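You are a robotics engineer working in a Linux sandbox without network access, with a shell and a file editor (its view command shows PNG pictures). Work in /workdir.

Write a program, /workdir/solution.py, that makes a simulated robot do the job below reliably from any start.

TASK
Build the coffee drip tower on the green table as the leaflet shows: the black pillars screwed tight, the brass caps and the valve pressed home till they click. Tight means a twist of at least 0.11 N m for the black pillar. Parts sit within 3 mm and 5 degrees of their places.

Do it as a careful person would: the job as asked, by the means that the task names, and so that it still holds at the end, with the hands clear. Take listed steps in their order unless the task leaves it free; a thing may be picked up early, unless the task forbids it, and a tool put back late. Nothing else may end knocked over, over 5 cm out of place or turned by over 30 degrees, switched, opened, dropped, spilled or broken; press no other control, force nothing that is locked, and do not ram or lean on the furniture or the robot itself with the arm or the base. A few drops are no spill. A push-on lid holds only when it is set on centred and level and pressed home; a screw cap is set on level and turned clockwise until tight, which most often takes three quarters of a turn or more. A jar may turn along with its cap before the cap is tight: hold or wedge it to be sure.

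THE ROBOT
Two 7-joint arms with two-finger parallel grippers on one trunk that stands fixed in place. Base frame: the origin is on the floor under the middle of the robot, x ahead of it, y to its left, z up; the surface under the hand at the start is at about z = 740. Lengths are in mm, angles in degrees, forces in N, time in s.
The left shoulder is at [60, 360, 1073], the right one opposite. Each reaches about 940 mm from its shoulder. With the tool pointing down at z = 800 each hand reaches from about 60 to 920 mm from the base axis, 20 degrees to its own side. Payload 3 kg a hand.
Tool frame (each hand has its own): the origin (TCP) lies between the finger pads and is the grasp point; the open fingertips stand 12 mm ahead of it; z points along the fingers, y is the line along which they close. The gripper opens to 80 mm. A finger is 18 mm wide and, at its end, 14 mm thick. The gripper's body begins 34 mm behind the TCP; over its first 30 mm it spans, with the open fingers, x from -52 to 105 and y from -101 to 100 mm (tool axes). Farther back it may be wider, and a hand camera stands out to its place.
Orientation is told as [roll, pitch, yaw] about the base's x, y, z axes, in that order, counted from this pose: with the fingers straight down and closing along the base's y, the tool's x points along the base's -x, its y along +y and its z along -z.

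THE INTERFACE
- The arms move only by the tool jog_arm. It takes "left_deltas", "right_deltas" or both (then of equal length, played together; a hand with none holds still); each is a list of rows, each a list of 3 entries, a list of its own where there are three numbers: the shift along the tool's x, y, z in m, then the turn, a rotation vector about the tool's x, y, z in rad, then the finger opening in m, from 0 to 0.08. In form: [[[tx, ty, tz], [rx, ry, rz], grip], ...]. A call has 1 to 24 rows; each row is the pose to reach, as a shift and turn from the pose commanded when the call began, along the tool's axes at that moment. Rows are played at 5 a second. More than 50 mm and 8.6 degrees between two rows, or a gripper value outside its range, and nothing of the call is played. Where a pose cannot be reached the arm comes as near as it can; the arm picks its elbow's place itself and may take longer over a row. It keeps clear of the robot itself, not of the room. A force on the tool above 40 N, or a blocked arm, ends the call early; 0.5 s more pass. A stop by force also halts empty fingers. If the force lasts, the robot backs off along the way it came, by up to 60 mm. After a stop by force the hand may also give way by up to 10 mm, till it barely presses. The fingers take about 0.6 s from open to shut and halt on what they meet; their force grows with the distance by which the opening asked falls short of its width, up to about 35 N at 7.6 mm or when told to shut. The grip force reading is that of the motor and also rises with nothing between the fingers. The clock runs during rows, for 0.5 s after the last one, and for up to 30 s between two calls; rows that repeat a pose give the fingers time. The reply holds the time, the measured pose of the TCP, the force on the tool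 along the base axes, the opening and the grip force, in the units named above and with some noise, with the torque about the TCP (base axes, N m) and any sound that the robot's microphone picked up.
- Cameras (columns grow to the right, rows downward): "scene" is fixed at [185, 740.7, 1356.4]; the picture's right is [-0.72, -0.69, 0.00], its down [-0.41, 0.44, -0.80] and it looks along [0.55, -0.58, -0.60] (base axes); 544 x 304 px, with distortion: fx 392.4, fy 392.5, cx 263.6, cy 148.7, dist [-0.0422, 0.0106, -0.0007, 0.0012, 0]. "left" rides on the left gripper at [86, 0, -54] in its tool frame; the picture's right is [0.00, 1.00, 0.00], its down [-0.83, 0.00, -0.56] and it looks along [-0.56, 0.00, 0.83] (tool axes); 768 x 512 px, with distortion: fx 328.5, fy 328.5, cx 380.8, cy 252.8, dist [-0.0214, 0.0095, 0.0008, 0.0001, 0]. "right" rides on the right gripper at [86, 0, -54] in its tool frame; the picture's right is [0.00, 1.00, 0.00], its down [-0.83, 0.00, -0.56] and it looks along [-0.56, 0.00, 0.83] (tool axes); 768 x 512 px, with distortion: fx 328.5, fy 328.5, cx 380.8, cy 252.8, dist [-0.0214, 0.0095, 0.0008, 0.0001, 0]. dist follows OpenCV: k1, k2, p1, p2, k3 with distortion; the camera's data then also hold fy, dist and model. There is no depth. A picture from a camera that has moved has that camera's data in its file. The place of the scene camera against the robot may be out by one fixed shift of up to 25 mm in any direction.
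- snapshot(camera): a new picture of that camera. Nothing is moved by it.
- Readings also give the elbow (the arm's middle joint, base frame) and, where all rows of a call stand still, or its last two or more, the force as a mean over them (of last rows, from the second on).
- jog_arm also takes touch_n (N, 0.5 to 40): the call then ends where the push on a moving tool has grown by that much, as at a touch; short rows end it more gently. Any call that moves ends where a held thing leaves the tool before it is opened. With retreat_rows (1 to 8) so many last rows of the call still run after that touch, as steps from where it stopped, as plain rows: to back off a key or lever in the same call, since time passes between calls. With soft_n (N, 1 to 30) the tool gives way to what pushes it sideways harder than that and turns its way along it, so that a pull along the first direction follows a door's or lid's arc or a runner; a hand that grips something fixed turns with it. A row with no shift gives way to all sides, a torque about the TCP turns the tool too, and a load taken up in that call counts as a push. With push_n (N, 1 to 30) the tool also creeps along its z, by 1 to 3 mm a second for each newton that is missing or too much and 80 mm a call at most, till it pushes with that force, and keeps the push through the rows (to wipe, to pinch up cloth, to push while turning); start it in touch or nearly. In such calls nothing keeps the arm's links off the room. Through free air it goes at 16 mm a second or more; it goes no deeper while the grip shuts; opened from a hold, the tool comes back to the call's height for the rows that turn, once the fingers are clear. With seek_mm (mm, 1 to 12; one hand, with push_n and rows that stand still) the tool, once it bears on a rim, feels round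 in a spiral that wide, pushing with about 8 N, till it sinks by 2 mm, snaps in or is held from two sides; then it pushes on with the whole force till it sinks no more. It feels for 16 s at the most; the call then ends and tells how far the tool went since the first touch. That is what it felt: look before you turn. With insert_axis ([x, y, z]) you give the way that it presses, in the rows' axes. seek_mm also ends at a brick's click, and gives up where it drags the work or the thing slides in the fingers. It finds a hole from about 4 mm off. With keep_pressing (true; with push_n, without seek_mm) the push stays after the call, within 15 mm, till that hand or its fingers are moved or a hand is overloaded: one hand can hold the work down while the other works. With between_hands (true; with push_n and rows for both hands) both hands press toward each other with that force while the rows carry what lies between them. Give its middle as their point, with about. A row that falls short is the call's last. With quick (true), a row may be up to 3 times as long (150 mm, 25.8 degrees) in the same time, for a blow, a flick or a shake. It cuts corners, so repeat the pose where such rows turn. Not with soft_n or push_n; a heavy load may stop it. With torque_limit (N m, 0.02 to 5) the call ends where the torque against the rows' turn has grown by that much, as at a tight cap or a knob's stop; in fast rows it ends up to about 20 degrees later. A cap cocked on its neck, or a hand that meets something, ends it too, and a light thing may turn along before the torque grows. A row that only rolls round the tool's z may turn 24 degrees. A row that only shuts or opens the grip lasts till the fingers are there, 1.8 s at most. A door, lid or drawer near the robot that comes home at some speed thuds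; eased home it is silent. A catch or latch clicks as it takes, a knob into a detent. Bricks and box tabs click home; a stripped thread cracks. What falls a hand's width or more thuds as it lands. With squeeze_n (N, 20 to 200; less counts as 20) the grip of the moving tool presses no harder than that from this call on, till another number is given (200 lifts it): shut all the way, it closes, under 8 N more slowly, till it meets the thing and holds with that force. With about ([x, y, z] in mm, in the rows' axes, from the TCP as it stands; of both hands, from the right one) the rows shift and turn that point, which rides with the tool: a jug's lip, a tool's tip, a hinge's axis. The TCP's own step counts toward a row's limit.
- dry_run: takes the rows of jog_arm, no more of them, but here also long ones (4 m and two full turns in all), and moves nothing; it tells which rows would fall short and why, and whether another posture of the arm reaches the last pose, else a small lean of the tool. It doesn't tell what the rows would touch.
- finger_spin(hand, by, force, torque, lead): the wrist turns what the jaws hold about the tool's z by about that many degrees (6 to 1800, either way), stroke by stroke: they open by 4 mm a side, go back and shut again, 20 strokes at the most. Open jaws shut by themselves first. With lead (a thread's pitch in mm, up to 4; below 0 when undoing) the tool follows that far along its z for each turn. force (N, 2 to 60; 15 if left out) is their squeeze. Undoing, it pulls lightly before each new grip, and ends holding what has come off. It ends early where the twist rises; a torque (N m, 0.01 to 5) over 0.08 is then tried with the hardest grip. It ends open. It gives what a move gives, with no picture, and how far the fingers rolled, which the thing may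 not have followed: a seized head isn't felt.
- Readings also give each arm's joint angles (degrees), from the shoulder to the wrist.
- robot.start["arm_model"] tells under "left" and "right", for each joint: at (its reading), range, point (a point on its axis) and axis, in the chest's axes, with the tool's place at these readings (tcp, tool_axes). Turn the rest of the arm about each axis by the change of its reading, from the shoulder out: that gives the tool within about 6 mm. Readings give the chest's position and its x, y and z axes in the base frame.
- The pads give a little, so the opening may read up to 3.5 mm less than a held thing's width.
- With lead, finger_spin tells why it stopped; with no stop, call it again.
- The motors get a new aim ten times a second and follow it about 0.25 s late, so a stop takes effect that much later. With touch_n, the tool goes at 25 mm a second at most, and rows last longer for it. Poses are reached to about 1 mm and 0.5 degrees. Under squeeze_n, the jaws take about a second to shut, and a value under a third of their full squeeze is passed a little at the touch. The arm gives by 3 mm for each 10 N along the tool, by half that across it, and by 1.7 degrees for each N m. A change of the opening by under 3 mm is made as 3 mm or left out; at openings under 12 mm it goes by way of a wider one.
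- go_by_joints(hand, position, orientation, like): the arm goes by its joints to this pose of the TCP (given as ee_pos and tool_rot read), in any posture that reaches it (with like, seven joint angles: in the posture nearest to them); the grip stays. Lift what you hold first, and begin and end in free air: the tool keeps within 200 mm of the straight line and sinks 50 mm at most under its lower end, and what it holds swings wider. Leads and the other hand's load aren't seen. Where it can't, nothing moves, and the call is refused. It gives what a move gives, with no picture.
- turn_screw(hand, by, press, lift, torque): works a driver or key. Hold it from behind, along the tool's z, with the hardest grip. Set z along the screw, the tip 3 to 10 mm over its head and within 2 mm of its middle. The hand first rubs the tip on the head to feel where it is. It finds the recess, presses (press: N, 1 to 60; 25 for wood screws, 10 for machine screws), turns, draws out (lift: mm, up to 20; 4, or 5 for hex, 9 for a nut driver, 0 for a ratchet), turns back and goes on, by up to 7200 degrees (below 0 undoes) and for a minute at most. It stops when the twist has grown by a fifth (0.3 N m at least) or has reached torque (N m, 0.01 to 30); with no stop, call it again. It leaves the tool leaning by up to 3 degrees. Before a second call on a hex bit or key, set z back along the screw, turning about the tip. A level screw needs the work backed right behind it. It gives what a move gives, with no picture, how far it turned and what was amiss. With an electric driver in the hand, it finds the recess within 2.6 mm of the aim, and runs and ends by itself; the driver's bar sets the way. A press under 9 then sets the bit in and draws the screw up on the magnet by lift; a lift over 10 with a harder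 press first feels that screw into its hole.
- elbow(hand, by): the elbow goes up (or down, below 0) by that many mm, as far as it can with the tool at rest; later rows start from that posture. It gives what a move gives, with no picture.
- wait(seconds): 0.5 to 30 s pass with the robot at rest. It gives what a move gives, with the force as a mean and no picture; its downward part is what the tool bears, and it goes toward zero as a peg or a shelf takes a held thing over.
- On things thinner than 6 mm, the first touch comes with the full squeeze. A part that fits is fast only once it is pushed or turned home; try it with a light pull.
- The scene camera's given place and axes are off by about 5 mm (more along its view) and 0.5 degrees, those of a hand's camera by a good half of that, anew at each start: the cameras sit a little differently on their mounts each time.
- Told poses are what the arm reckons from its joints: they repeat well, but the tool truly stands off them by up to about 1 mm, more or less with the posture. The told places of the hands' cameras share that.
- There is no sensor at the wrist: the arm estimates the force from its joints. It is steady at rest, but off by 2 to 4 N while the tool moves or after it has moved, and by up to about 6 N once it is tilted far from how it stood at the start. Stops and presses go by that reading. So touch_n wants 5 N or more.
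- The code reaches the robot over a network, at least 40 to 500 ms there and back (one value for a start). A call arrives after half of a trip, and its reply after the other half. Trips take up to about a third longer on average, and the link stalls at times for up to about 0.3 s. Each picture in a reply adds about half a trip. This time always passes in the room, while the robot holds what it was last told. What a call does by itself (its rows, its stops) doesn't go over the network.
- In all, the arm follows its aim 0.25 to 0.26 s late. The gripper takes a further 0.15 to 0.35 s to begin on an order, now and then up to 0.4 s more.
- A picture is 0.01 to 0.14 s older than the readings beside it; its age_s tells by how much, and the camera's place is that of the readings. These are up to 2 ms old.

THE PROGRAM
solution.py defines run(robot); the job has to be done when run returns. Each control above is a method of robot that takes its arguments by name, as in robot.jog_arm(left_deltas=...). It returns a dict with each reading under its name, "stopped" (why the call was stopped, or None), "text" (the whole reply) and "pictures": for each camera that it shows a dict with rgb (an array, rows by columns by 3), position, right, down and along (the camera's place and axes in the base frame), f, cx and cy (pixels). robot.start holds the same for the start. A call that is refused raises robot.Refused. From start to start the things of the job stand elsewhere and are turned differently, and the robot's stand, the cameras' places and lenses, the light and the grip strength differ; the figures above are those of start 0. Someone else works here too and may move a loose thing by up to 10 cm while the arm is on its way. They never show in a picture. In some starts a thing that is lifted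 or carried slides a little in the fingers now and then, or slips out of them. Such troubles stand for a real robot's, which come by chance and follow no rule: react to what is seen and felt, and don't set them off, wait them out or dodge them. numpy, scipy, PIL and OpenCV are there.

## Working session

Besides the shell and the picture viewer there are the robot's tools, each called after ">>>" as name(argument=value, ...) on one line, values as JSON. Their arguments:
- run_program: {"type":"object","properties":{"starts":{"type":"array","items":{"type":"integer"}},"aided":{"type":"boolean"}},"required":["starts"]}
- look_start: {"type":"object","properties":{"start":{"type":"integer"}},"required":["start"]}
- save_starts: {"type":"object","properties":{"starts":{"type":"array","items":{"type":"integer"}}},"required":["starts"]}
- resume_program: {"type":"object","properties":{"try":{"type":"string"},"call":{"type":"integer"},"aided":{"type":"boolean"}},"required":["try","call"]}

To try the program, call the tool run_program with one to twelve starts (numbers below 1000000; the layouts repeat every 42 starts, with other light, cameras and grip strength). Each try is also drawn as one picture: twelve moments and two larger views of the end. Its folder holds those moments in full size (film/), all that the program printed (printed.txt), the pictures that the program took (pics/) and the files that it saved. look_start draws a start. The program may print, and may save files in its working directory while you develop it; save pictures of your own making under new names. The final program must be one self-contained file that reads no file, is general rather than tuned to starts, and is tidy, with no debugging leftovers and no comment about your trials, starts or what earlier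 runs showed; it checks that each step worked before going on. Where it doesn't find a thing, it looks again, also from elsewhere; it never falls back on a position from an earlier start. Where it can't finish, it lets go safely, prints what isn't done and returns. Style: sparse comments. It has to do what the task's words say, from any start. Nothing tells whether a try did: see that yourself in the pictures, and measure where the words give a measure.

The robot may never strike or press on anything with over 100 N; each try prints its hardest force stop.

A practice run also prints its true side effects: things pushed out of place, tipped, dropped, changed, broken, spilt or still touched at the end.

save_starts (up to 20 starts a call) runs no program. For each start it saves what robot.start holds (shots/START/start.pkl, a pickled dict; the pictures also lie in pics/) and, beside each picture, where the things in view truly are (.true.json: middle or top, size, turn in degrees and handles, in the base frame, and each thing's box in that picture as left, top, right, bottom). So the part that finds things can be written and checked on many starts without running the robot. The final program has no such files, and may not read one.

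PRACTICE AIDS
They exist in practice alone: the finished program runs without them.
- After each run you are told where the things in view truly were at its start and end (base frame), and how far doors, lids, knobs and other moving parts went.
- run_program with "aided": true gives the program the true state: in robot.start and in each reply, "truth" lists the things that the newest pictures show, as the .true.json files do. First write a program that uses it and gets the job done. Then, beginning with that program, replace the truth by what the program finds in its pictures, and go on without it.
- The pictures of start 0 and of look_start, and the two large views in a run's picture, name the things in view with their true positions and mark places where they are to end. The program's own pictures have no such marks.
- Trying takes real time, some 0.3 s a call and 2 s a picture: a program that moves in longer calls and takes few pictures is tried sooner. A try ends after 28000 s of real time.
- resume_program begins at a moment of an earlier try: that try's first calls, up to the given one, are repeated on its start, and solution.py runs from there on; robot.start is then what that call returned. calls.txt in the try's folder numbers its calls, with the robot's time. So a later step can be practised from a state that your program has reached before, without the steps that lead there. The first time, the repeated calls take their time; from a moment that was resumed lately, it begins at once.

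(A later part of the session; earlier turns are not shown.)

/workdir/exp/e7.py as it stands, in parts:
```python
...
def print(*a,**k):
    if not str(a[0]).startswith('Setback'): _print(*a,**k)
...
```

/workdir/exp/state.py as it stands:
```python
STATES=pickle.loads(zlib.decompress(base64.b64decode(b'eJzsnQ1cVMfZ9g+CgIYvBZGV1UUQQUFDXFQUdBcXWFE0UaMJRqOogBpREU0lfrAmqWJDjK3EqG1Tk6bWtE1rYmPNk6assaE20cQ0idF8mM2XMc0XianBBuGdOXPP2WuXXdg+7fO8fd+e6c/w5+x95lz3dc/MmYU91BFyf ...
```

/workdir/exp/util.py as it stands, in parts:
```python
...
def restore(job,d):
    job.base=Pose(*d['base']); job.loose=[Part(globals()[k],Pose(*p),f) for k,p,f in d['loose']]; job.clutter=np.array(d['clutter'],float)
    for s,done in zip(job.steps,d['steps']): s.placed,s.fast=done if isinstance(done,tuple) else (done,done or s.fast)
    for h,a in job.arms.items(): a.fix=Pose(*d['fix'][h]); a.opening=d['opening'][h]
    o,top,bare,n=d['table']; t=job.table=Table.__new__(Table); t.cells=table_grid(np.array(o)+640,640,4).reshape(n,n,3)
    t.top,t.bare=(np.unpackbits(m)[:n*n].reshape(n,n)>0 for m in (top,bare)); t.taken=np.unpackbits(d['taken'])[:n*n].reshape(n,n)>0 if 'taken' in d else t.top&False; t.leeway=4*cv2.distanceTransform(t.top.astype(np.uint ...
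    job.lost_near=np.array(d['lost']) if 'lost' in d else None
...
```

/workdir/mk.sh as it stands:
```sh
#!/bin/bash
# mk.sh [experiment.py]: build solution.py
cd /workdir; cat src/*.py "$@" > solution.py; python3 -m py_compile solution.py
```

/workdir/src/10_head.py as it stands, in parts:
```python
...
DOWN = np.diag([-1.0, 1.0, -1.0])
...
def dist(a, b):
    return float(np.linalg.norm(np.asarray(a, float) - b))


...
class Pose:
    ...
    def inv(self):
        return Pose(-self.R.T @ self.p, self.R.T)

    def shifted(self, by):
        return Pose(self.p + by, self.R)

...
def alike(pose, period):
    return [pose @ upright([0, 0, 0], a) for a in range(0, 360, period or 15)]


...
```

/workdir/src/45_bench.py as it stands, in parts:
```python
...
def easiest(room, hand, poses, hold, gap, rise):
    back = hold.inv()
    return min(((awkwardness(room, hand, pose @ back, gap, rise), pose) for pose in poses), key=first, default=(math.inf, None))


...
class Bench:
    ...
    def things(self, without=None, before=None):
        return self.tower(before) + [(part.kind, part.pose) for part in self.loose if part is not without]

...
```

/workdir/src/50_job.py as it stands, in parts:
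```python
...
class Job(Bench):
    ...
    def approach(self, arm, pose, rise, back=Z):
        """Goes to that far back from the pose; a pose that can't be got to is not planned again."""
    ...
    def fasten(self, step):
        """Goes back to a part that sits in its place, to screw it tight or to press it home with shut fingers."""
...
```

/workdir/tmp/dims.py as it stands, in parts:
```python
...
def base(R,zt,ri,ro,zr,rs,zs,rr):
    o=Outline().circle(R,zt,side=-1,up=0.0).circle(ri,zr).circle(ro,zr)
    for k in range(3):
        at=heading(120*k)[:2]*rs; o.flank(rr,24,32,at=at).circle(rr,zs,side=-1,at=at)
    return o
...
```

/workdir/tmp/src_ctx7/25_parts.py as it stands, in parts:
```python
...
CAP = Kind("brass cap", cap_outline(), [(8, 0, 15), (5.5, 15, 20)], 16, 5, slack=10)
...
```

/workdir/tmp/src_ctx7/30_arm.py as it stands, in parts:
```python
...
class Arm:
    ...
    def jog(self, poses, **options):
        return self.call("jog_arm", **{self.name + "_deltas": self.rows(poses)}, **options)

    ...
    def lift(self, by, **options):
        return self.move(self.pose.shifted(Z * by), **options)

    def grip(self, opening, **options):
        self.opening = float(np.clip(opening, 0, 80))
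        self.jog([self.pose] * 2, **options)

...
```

```bash
cd /workdir && sed -n 184,194p runs/054_start112/log.txt | cut -c1-200; sed -n 230,245p runs/054_start112/log.txt | cut -c1-200; cat exp/util.py | head -60; cat cp.py
```

```text
PLAN brass cap right cost 12.0 pick [ 400.  -400.3  748. ] 90/-34 put 131/67 0.6s
  likeness 0.82 [ 399.6 -399.7  748. ] T[400.0, -399.0, 748.0] tilt 100 d064
  likeness 0.66 [ 399.9 -398.5  750.1] T[400.0, -399.0, 748.0] tilt 100 d065
  took: moved [-0.3  0.7  0. ] gap 14.8 hold [0.2 0.  0.3] [0. 0. 0.]
  hold [-0.1  0.4  0.1] [-0.1 -0.5  0.2] score 0.82 gap 14.8 [ 634.6  -43.3 1017. ] tilt 0.7 T[634.0, -42.0, 1017.0] tilt 1 d066
  tower [576.8 -38.2] -4.2 guides [-0.4 -1.3] -0.0 score 0.50 0.57 d067
    [jog_arm right 1204s] touch z 1000.1 F [-1.5  2.3  4.5] gap 14.4
  inserted: short 1.7
    [jog_arm right 1208s] heard: snap | touch z 996.0 F [-2.   1.4  3.7] gap 14.4
  seat 0.86 [ 0.7 -2.2] base [576.8 -38.2] -4.2 T[634.0, -43.0, 994.0] tilt 0 d068
== checkpoint 19 clock 1212.2 wall 1518
PLAN brass cap right cost 11.1 pick [397.1  51.4 748. ] 86/-34 put 131/67 0.2s
  likeness 0.83 [396.5  51.1 748. ] T[396.0, 52.0, 748.0] tilt 100 d080
  likeness 0.68 [396.7  52.  750.1] T[396.0, 52.0, 748.0] tilt 100 d081
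  took: moved [-0.5 -0.3  0. ] gap 14.4 hold [ 0.1  0.  -0.4] [0. 0. 0.]
  hold [ 0.3  0.5 -0.8] [-0.1 -1.5  0. ] score 0.84 gap 14.4 [ 545.3  -87.9 1018. ] tilt 1.4 T[544.0, -86.0, 1018.0] tilt 0 d082
  tower [577.2 -38.9] -4.2 guides [ 0.6 -1.1] 0.0 score 0.67 0.62 d083
    [jog_arm right 1411s] touch z 999.7 F [-1.5  1.5  3.1] gap 14.4
  inserted: short 1.6
    [jog_arm right 1414s] touch z 997.3 F [-1.4  1.2  6.8] gap 14.4
    [jog_arm right 1416s] heard: snap z 997.3 F [-1.7  1.4  2.1] gap 24.5
  seat 0.71 [ 5.6 -5.2] base [577.2 -38.9] -4.2 T[545.0, -87.0, 995.0] tilt 0 d084
== checkpoint 22 clock 1418.5 wall 1755
PLAN drip tank left cost 1.5 pick [659.2 269.  779. ] -15/-0 put -34/-0 1.8s
  elbow left crook 247 off 106 -> 57 [-0.2  0.  -0.3]
  likeness 0.48 [658.4 268.8 779. ] T[659.0, 269.0, 779.0] tilt 0 d085
  took: moved [-0.8 -0.2  0. ] gap 54.4 hold [0.2 0.  0.1] [0. 0. 0.]
np.set_printoptions(precision=1,suppress=True,linewidth=170)
import re,pickle,base64,zlib,time,functools,traceback
N={'img':0}; LOG=open('log.txt','w',buffering=1)
def log(*a): print(*a,file=LOG)
def overlay(view,items,name,size=420,pad=25):
    pxs=[trace(view,o,p,h)[1] for o,p,h in items]; px=np.vstack(pxs+[view.project(items[0][1].p[None])] if not len(pxs[0]) else pxs[:1])
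    c=(px.min(0)+px.max(0))/2; w=min((px.max(0)-px.min(0)).max()+2*pad,700); s=size/w
    M=np.array([[-s,0,size/2+s*c[0]],[0,-s,size/2+s*c[1]]])
    im=cv2.warpAffine(np.ascontiguousarray(view.rgb[...,::-1]),M,(size,size),flags=cv2.INTER_CUBIC)
    for q,col in zip(pxs,[(255,0,255),(0,255,255),(255,255,0)]):
        for p in q@M[:,:2].T+M[:,2]: cv2.circle(im,(int(p[0]*8),int(p[1]*8)),7,col,-1,cv2.LINE_AA,3)
    N['img']+=1; f='d%03d_%s.jpg'%(N['img'],name.replace(' ','_')); cv2.imwrite(f,im); return f[:4]
_call=Arm.call
def call(self,control,**a):
    r=_call(self,control,**a)
    extra=[l for l in r['text'].split('\n') if l and not l.startswith(('chest','left','right','clock','truth','stops so far'))]
    if extra: log('    [%s %s %.0fs]'%(control,self.name,r['clock']),re.sub('stopped in row.*as much as was asked.*tool got','touch',' | '.join(extra))[:200],'z',round(self.pose.p[2],1),'F',np.array(self.state[self.name+'_ft_force']),'gap',self.gap)
    return r
Arm.call=call
_look=Arm.look
def look(self):
    r=self.robot.snapshot(camera=self.name); N['truth']=r.get('truth',[]); N['clock']=r.get('clock'); N['view']=v=View(r['pictures'][self.name],self.gap,self.fix); return v
Arm.look=look
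def truth_of(kind,near):
    w=kind.name.split(); T=[t for t in N.get('truth',[]) if w[0] in t['name'] and w[-1] in t['name']]
    if not T: return ''
    t=min(T,key=lambda t:dist(t['centre'],near)); return 'T%s tilt %s'%(t['centre'],t['tilt'])
def relative(hold,ref):
    d=hold@ref.inv(); return '%s %s'%(d.p,turn_of(d.R))
def snapshot_state(job):
    name={id(v):k for k,v in globals().items() if isinstance(v,Kind)}; P=lambda p:(p.p.tolist(),p.R.tolist())
    return dict(base=P(job.base),steps=[(s.placed,s.fast) for s in job.steps],loose=[(name[id(p.kind)],P(p.pose),p.floor) for p in job.loose],
        fix={h:P(a.fix) for h,a in job.arms.items()},opening={h:a.opening for h,a in job.arms.items()},clutter=np.round(job.clutter,1).astype(np.float32),
        table=(job.table.cells[0,0].tolist(),np.packbits(job.table.top),np.packbits(job.table.bare),len(job.table.top)),taken=np.packbits(job.table.taken),places=[(name[id(k)],p) for k,p in job.first_places])
def restore(job,d):
    job.base=Pose(*d['base']); job.loose=[Part(globals()[k],Pose(*p),f) for k,p,f in d['loose']]; job.clutter=np.array(d['clutter'],float)
    for s,done in zip(job.steps,d['steps']): s.placed,s.fast=done if isinstance(done,tuple) else (done,done or s.fast)
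    for h,a in job.arms.items(): a.fix=Pose(*d['fix'][h]); a.opening=d['opening'][h]
    o,top,bare,n=d['table']; t=job.table=Table.__new__(Table); t.cells=table_grid(np.array(o)+640,640,4).reshape(n,n,3)
    t.top,t.bare=(np.unpackbits(m)[:n*n].reshape(n,n)>0 for m in (top,bare)); t.taken=np.unpackbits(d['taken'])[:n*n].reshape(n,n)>0 if 'taken' in d else t.top&False; t.leeway=4*cv2.distanceTransform(t.top.astype(np.uint8),cv2.DIST_L2,3)
    job.lost_near=np.array(d['lost']) if 'lost' in d else None
def checkpoint(job,tag):
    clock=job.arms['left'].state['clock']
    pickle.dump((clock,snapshot_state(job)),open('cp_%s.pkl'%tag,'wb')); log('== checkpoint',tag,'clock',clock,'wall %.0f'%(time.time()-T0))
T0=time.time()
# cp.py RUN:TAG[:STEPS[:DROP[:CALL:KIND,x,y,lostx,losty]]] ... -> exp/state.py holding several states keyed by clock
import sys,pickle,glob,zlib,base64
S={}
for a in sys.argv[1:]:
    run,tag,*rest=a.split(':')
    d=f'/workdir/runs/{run}'
    clock,state=pickle.load(open(f'{d}/cp_{tag}.pkl','rb'))
    L=[l.split() for l in open(d+'/calls.txt')]
    c=min(L,key=lambda l:abs(float(l[1])-clock))
    state['STEPS']=int(rest[0]) if rest else 99; state['DROP']=eval(rest[1]) if len(rest)>1 else None
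    if len(rest)>2:
        c=[l for l in L if l[0]==rest[2]][0]; clock=float(c[1]); k,x,y,lx,ly=rest[3].split(',')
        state['loose'].remove(min([p for p in state['loose'] if p[0]==k],key=lambda p:(p[1][0][0]-float(x))**2+(p[1][0][1]-float(y))**2)); state['lost']=[float(lx),float(ly),900]
    S[clock]=state; print(run,c,clock)
open('/workdir/exp/state.py','w').write('STATES=pickle.loads(zlib.decompress(base64.b64decode(%r)))\n'%base64.b64encode(zlib.compress(pickle.dumps(S))))
```

```bash
cd /workdir && grep -H -B2 -A1 "heard: snap z" runs/0[3-5]*/log.txt | cut -c1-190 | tail -90
```

```text
runs/030_start0/log.txt-  likeness 0.70 [797.5 -34.7 748. ] T[735.0, 100.0, 994.0] tilt 0 d059
runs/030_start0/log.txt-    [jog_arm right 964s] heard: pop z 791.1 F [3.1 0.2 1.3] gap 26.9
runs/030_start0/log.txt:    [jog_arm right 966s] the right forearm leant on something, up to 6 N | heard: snap z 753.8 F [1.  2.4 2.5] gap 26.9
runs/030_start0/log.txt-    [jog_arm right 967s] the right forearm leant on something, up to 6 N z 753.8 F [1.8 1.1 2.4] gap 14.9
--
runs/030_start7/log.txt-  inserted: short 2.4
runs/030_start7/log.txt-    [jog_arm left 985s] touch z 995.6 F [ 2.  -1.2  2. ] gap 14.7
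runs/030_start7/log.txt:    [jog_arm left 986s] heard: snap z 995.8 F [2.5 0.3 2.3] gap 23.8
runs/030_start7/log.txt-  seat 0.71 [-1.3  0.4] base [574.2   6.3] -10.3 T[555.0, 63.0, 993.0] tilt 0 d070
--
runs/045_start20/log.txt-  inserted: short 2.0
runs/045_start20/log.txt-    [jog_arm left 1424s] touch z 996.2 F [-0.6  3.3  1.5] gap 14.5
runs/045_start20/log.txt:    [jog_arm left 1428s] heard: snap z 1020.3 F [-0.1  0.1 -1.3] gap 24.5
runs/045_start20/log.txt-  seat 0.74 [-0.4 -2.1] base [626.5 161. ] -13.1 T[683.0, 148.0, 994.0] tilt 0 d087
--
runs/045_start25/log.txt-  inserted: short 1.8
runs/045_start25/log.txt-    [jog_arm left 1022s] touch z 995.3 F [-0.4  0.3  5.5] gap 14.4
runs/045_start25/log.txt:    [jog_arm left 1024s] heard: snap z 995.4 F [0.2 0.3 1.9] gap 24.3
runs/045_start25/log.txt-  seat 0.51 [3.  0.6] base [577.2 -33.7] -10.3 T[635.0, -44.0, 994.0] tilt 0 d066
--
runs/045_start59/log.txt-  inserted: short 2.1
runs/045_start59/log.txt-    [jog_arm right 1217s] touch z 996.3 F [ 1.2 -1.6  3.6] gap 14.4
runs/045_start59/log.txt:    [jog_arm right 1220s] heard: snap z 1020.7 F [ 1.9  0.4 -0.8] gap 24.4
runs/045_start59/log.txt-  seat 0.87 [ 0.5 -0.9] base [627.3 -42.1] -11.9 T[685.0, -54.0, 994.0] tilt 0 d089
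--
runs/053_start109/log.txt-  inserted: short 1.4
runs/053_start109/log.txt-    [jog_arm left 1124s] touch z 995.9 F [0.5 1.1 2.7] gap 14.5
runs/053_start109/log.txt:    [jog_arm left 1125s] heard: snap z 996.2 F [1.  0.4 0.8] gap 24.4
runs/053_start109/log.txt-  seat 0.71 [2.4 0.2] base [572.3 -34.9] -8.2 T[630.0, -45.0, 994.0] tilt 0 d066
--
runs/054_start106/log.txt-  inserted: short 2.3
runs/054_start106/log.txt-    [jog_arm left 981s] touch z 996.8 F [0.  1.5 2.6] gap 14.8
runs/054_start106/log.txt:    [jog_arm left 982s] heard: snap z 996.8 F [0.4 1.3 2.8] gap 23.8
runs/054_start106/log.txt-  seat 0.49 [0.7 1.2] base [579.4  12. ] -9.9 T[636.0, 1.0, 993.0] tilt 0 d069
--
runs/054_start106/log.txt-  inserted: short 2.5
runs/054_start106/log.txt-    [jog_arm right 1208s] touch z 995.4 F [-1.3 -2.6  3.6] gap 14.4
runs/054_start106/log.txt:    [jog_arm right 1210s] heard: snap z 995.5 F [-0.6 -1.8  4.2] gap 24.4
runs/054_start106/log.txt-  seat 0.69 [ 1.6 -0.3] base [579.6  11. ] -10.0 T[542.0, -33.0, 993.0] tilt 0 d083
--
runs/054_start112/log.txt-  inserted: short 1.6
runs/054_start112/log.txt-    [jog_arm right 1414s] touch z 997.3 F [-1.4  1.2  6.8] gap 14.4
runs/054_start112/log.txt:    [jog_arm right 1416s] heard: snap z 997.3 F [-1.7  1.4  2.1] gap 24.5
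runs/054_start112/log.txt-  seat 0.71 [ 5.6 -5.2] base [577.2 -38.9] -4.2 T[545.0, -87.0, 995.0] tilt 0 d084
--
runs/054_start113/log.txt-  inserted: short 1.9
runs/054_start113/log.txt-    [jog_arm left 938s] touch z 996.3 F [-1.5 -5.4 -0.2] gap 14.8
runs/054_start113/log.txt:    [jog_arm left 941s] heard: snap z 1020.7 F [-3.1 -5.6 -4.1] gap 23.8
runs/054_start113/log.txt-  seat 0.64 [3.4 4.1] base [575.4 114.5] -10.7 T[632.0, 104.0, 993.0] tilt 0 d061
--
runs/054_start117/log.txt-  inserted: short 2.4
runs/054_start117/log.txt-    [jog_arm left 1156s] touch z 996.8 F [0.  2.7 1. ] gap 14.4
runs/054_start117/log.txt:    [jog_arm left 1158s] heard: snap z 996.4 F [-0.3  2.5  2.1] gap 24.5
runs/054_start117/log.txt-  seat 0.56 [1.4 0.8] base [582.8  19.2] -10.2 T[639.0, 9.0, 994.0] tilt 0 d078
--
runs/054_start119/log.txt-  inserted: short 2.0
runs/054_start119/log.txt-    [jog_arm left 997s] touch z 996.2 F [1.7 1.4 2.9] gap 14.5
runs/054_start119/log.txt:    [jog_arm left 998s] heard: snap z 996.0 F [1.6 2.2 3.3] gap 24.4
runs/054_start119/log.txt-  seat 0.59 [6.4 7. ] base [628.6  12.4] -20.1 T[683.0, -7.0, 993.0] tilt 0 d068
```

```bash
cd /workdir && ls runs/054_start112 | grep -v "^d0\|^cp_\|^d1" ; cat runs/054_start112/printed.txt | tail; grep -n "141[0-9]\.\|142[0-9]\." runs/054_start112/calls.txt | cut -c1-250
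```

```text
calls.txt
film
film.png
log.txt
pics
printed.txt
solution.py
finished 1588.1 19
469:469 1411.0 s jog_arm
470:470 1414.0 s jog_arm
471:471 1416.0 s jog_arm
472:472 1417.6 s jog_arm
473:473 1418.5 s jog_arm
474:474 1418.8 s snapshot
475:475 1425.9 s jog_arm
476:476 1429.1 s jog_arm
```

```bash
cd /workdir && python3 cp.py "054_start112:22:1" && cat > exp/e_cap.py <<'EOF'
def run(robot):
    job=Job(robot)
    state=STATES[min(STATES,key=lambda c:abs(c-robot.start['clock']))]; restore(job,state)
    caps=[s for s in job.steps if s.kind is CAP]
    def show():
        r=robot.snapshot(camera='scene'); print([(t['name'],t['centre'],t['tilt']) for t in r['truth'] if 'cap' in t['name'] or 'ring' in t['name'] or 'beech' in t['name']])
    show()
    for s in caps[::-1]:
        s.fast=False
        try: job.fasten(s)
        except Trouble as e: print(e)
        show()
EOF
./mk.sh exp/util.py exp/state.py exp/hooks.py exp/e_cap.py; sed -n 1,151p src/25_parts.py | grep -n -i "cap\|class Step" 
```

```text
054_start112 ['473', '1418.5', 's', 'jog_arm'] 1418.5
35:def cap_outline():
83:CAP = Kind("brass cap", cap_outline(), [(8, 0, 15), (5.5, 15, 20)], 16, 5, slack=10)
113:    tilt, height = {CAP: (101, 8), VALVE: (92, 7.5), CARAFE: (98.5, 29), FILTER: (103, 12.3)}.get(kind, (90, kind.radius))
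```

>>> resume_program(try="054_start112", call=473, aided=true)

```text
start 112: the program ran to its end; ended at 1481 s after 24 calls; force stops 0; side effects: none; picture: runs/055_start112/film.png
truly, at the start (base frame, mm): beech pillar middle [640.0, -171.0, 811.0], turned -88.0 degrees; beech pillar middle [642.0, -226.0, 811.0], turned -88.0 degrees; beech pillar middle [644.0, -281.0, 811.0], turned -88.0 degrees; walnut ring middle [538.0, 128.0, 745.0], turned -94.0 degrees; walnut ring middle [705.0, 130.0, 745.0], turned -96.0 degrees; grounds glass middle [345.0, 82.0, 774.0], turned -108.0 degrees; blue drip tank middle [659.0, 269.0, 779.0], turned 178.0 degrees; stem filter middle [859.0, -263.0, 766.0], turned -122.0 degrees; drip spreader middle [398.0, -202.0, 748.0], turned 156.0 degrees; tank cover middle [744.0, -24.0, 748.0], turned 79.0 degrees; black pillar middle [570.0, -174.0, 814.0], turned -88.0 degrees; brass cap middle [530.0, -279.0, 760.0], turned -67.0 degrees; black pillar middle [572.0, -229.0, 814.0], turned -88.0 degrees; brass cap middle [640.0, -340.0, 760.0], turned 104.0 degrees; black pillar middle [574.0, -284.0, 814.0], turned -88.0 degrees; brass cap middle [830.0, -209.0, 748.0], turned 62.0 degrees
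truly, at the end (base frame, mm): beech pillar middle [634.0, -43.0, 933.0], turned -136.0 degrees; beech pillar middle [552.0, 13.0, 933.0], turned -45.0 degrees; beech pillar middle [545.0, -87.0, 933.0], turned -47.0 degrees; walnut ring middle [591.0, -40.0, 978.0], turned -94.0 degrees; walnut ring middle [569.0, -51.0, 868.0], turned 146.0 degrees; amber carafe middle [577.0, -38.0, 797.0], turned -23.0 degrees; grounds glass middle [578.0, -40.0, 889.0], turned -113.0 degrees; blue drip tank middle [659.0, 269.0, 779.0], turned 178.0 degrees; drip spreader middle [578.0, -40.0, 925.0], turned -179.0 degrees; tank cover middle [400.0, 200.0, 748.0], turned 138.0 degrees; black pillar middle [635.0, -43.0, 825.0], turned -61.0 degrees; brass cap middle [552.0, 13.0, 994.0], turned 16.0 degrees; black pillar middle [544.0, -87.0, 825.0], turned -13.0 degrees; brass cap middle [634.0, -43.0, 994.0], turned -35.0 degrees; black pillar middle [552.0, 13.0, 825.0], turned -134.0 degrees; brass cap middle [545.0, -87.0, 995.0], turned -73.0 degrees
[('beech pillar', [634.0, -43.0, 933.0], 0), ('beech pillar', [552.0, 13.0, 933.0], 0), ('beech pillar', [545.0, -87.0, 933.0], 0), ('walnut ring', [591.0, -40.0, 978.0], 0), ('walnut ring', [569.0, -51.0, 868.0], 0), ('brass cap', [552.0, 13.0, 994.0], 0), ('brass cap', [634.0, -43.0, 994.0], 0)]
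the brass cap is not fast
[('beech pillar', [634.0, -43.0, 933.0], 0), ('beech pillar', [552.0, 13.0, 933.0], 0), ('beech pillar', [545.0, -87.0, 933.0], 0), ('walnut ring', [592.0, -40.0, 978.0], 0), ('walnut ring', [569.0, -51.0, 868.0], 0), ('brass cap', [552.0, 13.0, 994.0], 0), ('brass cap', [634.0, -43.0, 994.0], 0), ('brass cap', [545.0, -87.0, 995.0], 0)]
the brass cap is not fast
[('beech pillar', [634.0, -43.0, 933.0], 0), ('beech pillar', [552.0, 13.0, 933.0], 0), ('beech pillar', [545.0, -87.0, 933.0], 0), ('walnut ring', [592.0, -40.0, 978.0], 0), ('walnut ring', [569.0, -51.0, 868.0], 0), ('brass cap', [552.0, 13.0, 994.0], 0), ('brass cap', [634.0, -43.0, 994.0], 0), ('brass cap', [545.0, -87.0, 995.0], 0)]
the brass cap is not fast
[('beech pillar', [634.0, -43.0, 933.0], 0), ('beech pillar', [552.0, 13.0, 933.0], 0), ('beech pillar', [545.0, -87.0, 933.0], 0), ('walnut ring', [591.0, -40.0, 978.0], 0), ('walnut ring', [569.0, -51.0, 868.0], 0), ('brass cap', [552.0, 13.0, 994.0], 0), ('brass cap', [634.0, -43.0, 994.0], 0), ('brass cap', [545.0, -87.0, 995.0], 0)]
```

```bash
cd /workdir && cat runs/055_start112/log.txt | cut -c1-200; ls runs/055_start112
```

```text
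FASTEN brass cap
    [jog_arm right 1428s] touch z 1017.5 F [-0.2 -1.4  1.3] gap 0.0
    [jog_arm right 1431s] touch z 1017.5 F [-1.3 -2.2  3.8] gap 0.0
    [jog_arm right 1435s] touch z 1017.5 F [-0.1 -1.7  3.8] gap 0.0
  seat 0.80 [0.6 0.1] base [577.7 -39.4] -4.3 T[545.0, -87.0, 995.0] tilt 0 d001
FASTEN brass cap
  elbow left crook 228 off 94 -> 35 [-0.1  0.   0.5]
    [jog_arm left 1453s] touch z 1016.1 F [-0.8  0.1  3.1] gap 0.0
    [jog_arm left 1456s] touch z 1016.1 F [ 1.8 -0.2  4.1] gap 0.0
    [jog_arm left 1460s] touch z 1016.2 F [ 1.7 -0.9  4.3] gap 0.0
  seat 0.77 [-0.5  0.5] base [576.5 -38.2] -4.3 T[552.0, 13.0, 994.0] tilt 0 d002
FASTEN brass cap
    [jog_arm left 1470s] touch z 1016.0 F [2.1 0.  4.1] gap 0.0
    [jog_arm left 1474s] touch z 1016.1 F [-0.1 -0.2  4. ] gap 0.0
    [jog_arm left 1478s] touch z 1016.1 F [ 1.3 -0.5  6.6] gap 0.0
  seat 0.80 [-1.2  0.3] base [576.3 -38.1] -4.3 T[634.0, -43.0, 994.0] tilt 0 d003
calls.txt
d001_seat.jpg
d002_seat.jpg
d003_seat.jpg
film
film.png
log.txt
pics
printed.txt
solution.py
```

```bash
cd /workdir && cat > exp/e_cap.py <<'EOF'
def run(robot):
    job=Job(robot)
    state=STATES[min(STATES,key=lambda c:abs(c-robot.start['clock']))]; restore(job,state)
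    caps=[s for s in job.steps if s.kind is CAP]
    def show():
        r=robot.snapshot(camera='scene'); print([(t['centre'],t['tilt']) for t in r['truth'] if 'cap' in t['name']])
    for s in caps[:0:-1]:
        seat=job.base@s.seat; hold=Pose(Z*(12+12),DOWN).inv(); gap=30
        room=job.room([(o,p) for o,p in job.things() if dist(p.p,seat.p)>1])
        cost,pose,arm=min(((*easiest(room,name,alike(seat,0),hold,gap,50),arm) for name,arm in job.arms.items()),key=first)
        arm.opening=gap; job.approach(arm,pose@hold.inv(),50); arm.lift(-52,shift=3,touch_n=7); arm.grip(0); print('gap',arm.gap,arm.pose.p)
        for i in range(10):
            arm.opening=0; r=arm.jog([arm.pose.shifted(Z*1.2)]*3); print(round(arm.pose.p[2],1),arm.state[arm.name+'_ft_force'],[l for l in r['text'].split('\n') if 'heard' in l],end='; ')
        print(); show(); arm.grip(30); arm.lift(50)
EOF
./mk.sh exp/util.py exp/state.py exp/hooks.py exp/e_cap.py
```

```text
(no output)
```

>>> resume_program(try="054_start112", call=473, aided=true)

```text
start 112: the program ran to its end; ended at 1478 s after 34 calls; force stops 0; side effects: none; picture: runs/056_start112/film.png
truly, at the start (base frame, mm): beech pillar middle [640.0, -171.0, 811.0], turned -88.0 degrees; beech pillar middle [642.0, -226.0, 811.0], turned -88.0 degrees; beech pillar middle [644.0, -281.0, 811.0], turned -88.0 degrees; walnut ring middle [538.0, 128.0, 745.0], turned -94.0 degrees; walnut ring middle [705.0, 130.0, 745.0], turned -96.0 degrees; grounds glass middle [345.0, 82.0, 774.0], turned -108.0 degrees; blue drip tank middle [659.0, 269.0, 779.0], turned 178.0 degrees; stem filter middle [859.0, -263.0, 766.0], turned -122.0 degrees; drip spreader middle [398.0, -202.0, 748.0],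 turned 156.0 degrees; tank cover middle [744.0, -24.0, 748.0], turned 79.0 degrees; black pillar middle [570.0, -174.0, 814.0], turned -88.0 degrees; brass cap middle [530.0, -279.0, 760.0], turned -67.0 degrees; black pillar middle [572.0, -229.0, 814.0], turned -88.0 degrees; brass cap middle [640.0, -340.0, 760.0], turned 104.0 degrees; black pillar middle [574.0, -284.0, 814.0], turned -88.0 degrees; brass cap middle [830.0, -209.0, 748.0], turned 62.0 degrees
truly, at the end (base frame, mm): beech pillar middle [634.0, -43.0, 933.0], turned -136.0 degrees; beech pillar middle [544.0, -86.0, 933.0], turned -47.0 degrees; walnut ring middle [569.0, -51.0, 868.0], turned 146.0 degrees; amber carafe middle [577.0, -38.0, 797.0], turned -23.0 degrees; grounds glass middle [578.0, -40.0, 889.0], turned -113.0 degrees; blue drip tank middle [659.0, 269.0, 779.0], turned 178.0 degrees; tank cover middle [400.0, 200.0, 748.0], turned 138.0 degrees; black pillar middle [635.0, -43.0, 825.0], turned -61.0 degrees; black pillar middle [544.0, -87.0, 825.0], turned -13.0 degrees; black pillar middle [552.0, 13.0, 825.0], turned -134.0 degrees; drip valve middle [542.0, -335.0, 812.0], turned -88.0 degrees; tower base middle [577.0, -39.0, 757.0], turned -94.0 degrees; peg board middle [576.0, -251.0, 753.0], turned -88.0 degrees
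gap 14.8 [ 544.6  -87.2 1005.3]
1006.0 [0.0, -0.8, 0.8] []; 1006.7 [0.0, -1.1, 0.3] []; 1008.5 [0.5, -1.6, -1.4] []; 1009.0 [0.9, -1.0, -2.4] []; 1010.0 [0.6, -1.4, -2.3] []; 1011.5 [0.3, 0.0, -1.4] []; 1012.8 [0.3, -0.6, -2.0] []; 1014.0 [-0.9, -0.3, -2.4] []; 1015.2 [-0.3, -1.0, -1.7] []; 1016.5 [1.0, -0.8, -3.4] []; 
[([553.0, 16.0, 1001.0], 2), ([636.0, -40.0, 1001.0], 2), ([546.0, -86.0, 1006.0], 0)]
gap 14.0 [ 552.1   13.2 1005.3]
1006.1 [3.2, -0.1, -1.1] []; 1006.9 [3.2, 0.1, -1.1] []; 1007.9 [3.0, -0.3, -1.8] []; 1009.4 [2.8, -0.1, -1.9] []; 1010.9 [2.6, -0.2, -2.4] []; 1011.2 [2.7, -0.3, -2.5] []; 1012.6 [2.8, -0.9, -2.2] []; 1014.0 [2.5, -1.1, -2.8] []; 1015.3 [1.8, -1.5, -2.8] []; 1016.8 [1.6, -0.8, -2.3] []; 
[([552.0, 13.0, 1005.0], 0), ([544.0, -88.0, 1002.0], 1)]
```

```bash
cd /workdir && ./mk.sh && python3 - <<'EOF'
import ast,re,collections
src=open('solution.py').read(); t=ast.parse(src)
words=collections.Counter(re.findall(r'[A-Za-z_]\w*',src))
for n in ast.walk(t):
    if isinstance(n,(ast.FunctionDef,ast.ClassDef)) and words[n.name]<2: print('unused def',n.name)
    if isinstance(n,(ast.Import,ast.ImportFrom)):
        for a in n.names:
            if words[(a.asname or a.name).split('.')[0]]<2: print('unused import',a.name)
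    if isinstance(n,ast.FunctionDef):
        used={m.id for m in ast.walk(n) if isinstance(m,ast.Name) and isinstance(m.ctx,ast.Load)}
        for a in n.args.args:
            if a.arg not in used and a.arg!='self': print('unused arg',n.name,a.arg)
        for m in ast.walk(n):
            if isinstance(m,ast.Name) and isinstance(m.ctx,ast.Store) and m.id not in used and m.id!='_': print('unused local',n.name,m.id)
    if isinstance(n,ast.Attribute) and isinstance(n.ctx,ast.Store) and words[n.attr]<2: print('unused attr',n.attr)
for n in t.body:
    if isinstance(n,ast.Assign):
        for m in ast.walk(n.targets[0]):
            if isinstance(m,ast.Name) and words[m.id]<2: print('unused const',m.id)
print(max(map(len,src.split('\n'))), src.count('\n'))
EOF
grep -n "#" solution.py | grep -v -- "-----"; cp solution.py tmp/final_v2.py
```

```text
unused def __matmul__
unused def on_plane
154 2049
205:# z, half width, and inner and outer face beyond the half gap
666:# The colour of each kind, points that show it, and the heights of what it may stand on.
970:        # Close under the shoulder, with the tool upright, the wrist can bend the other way.
```

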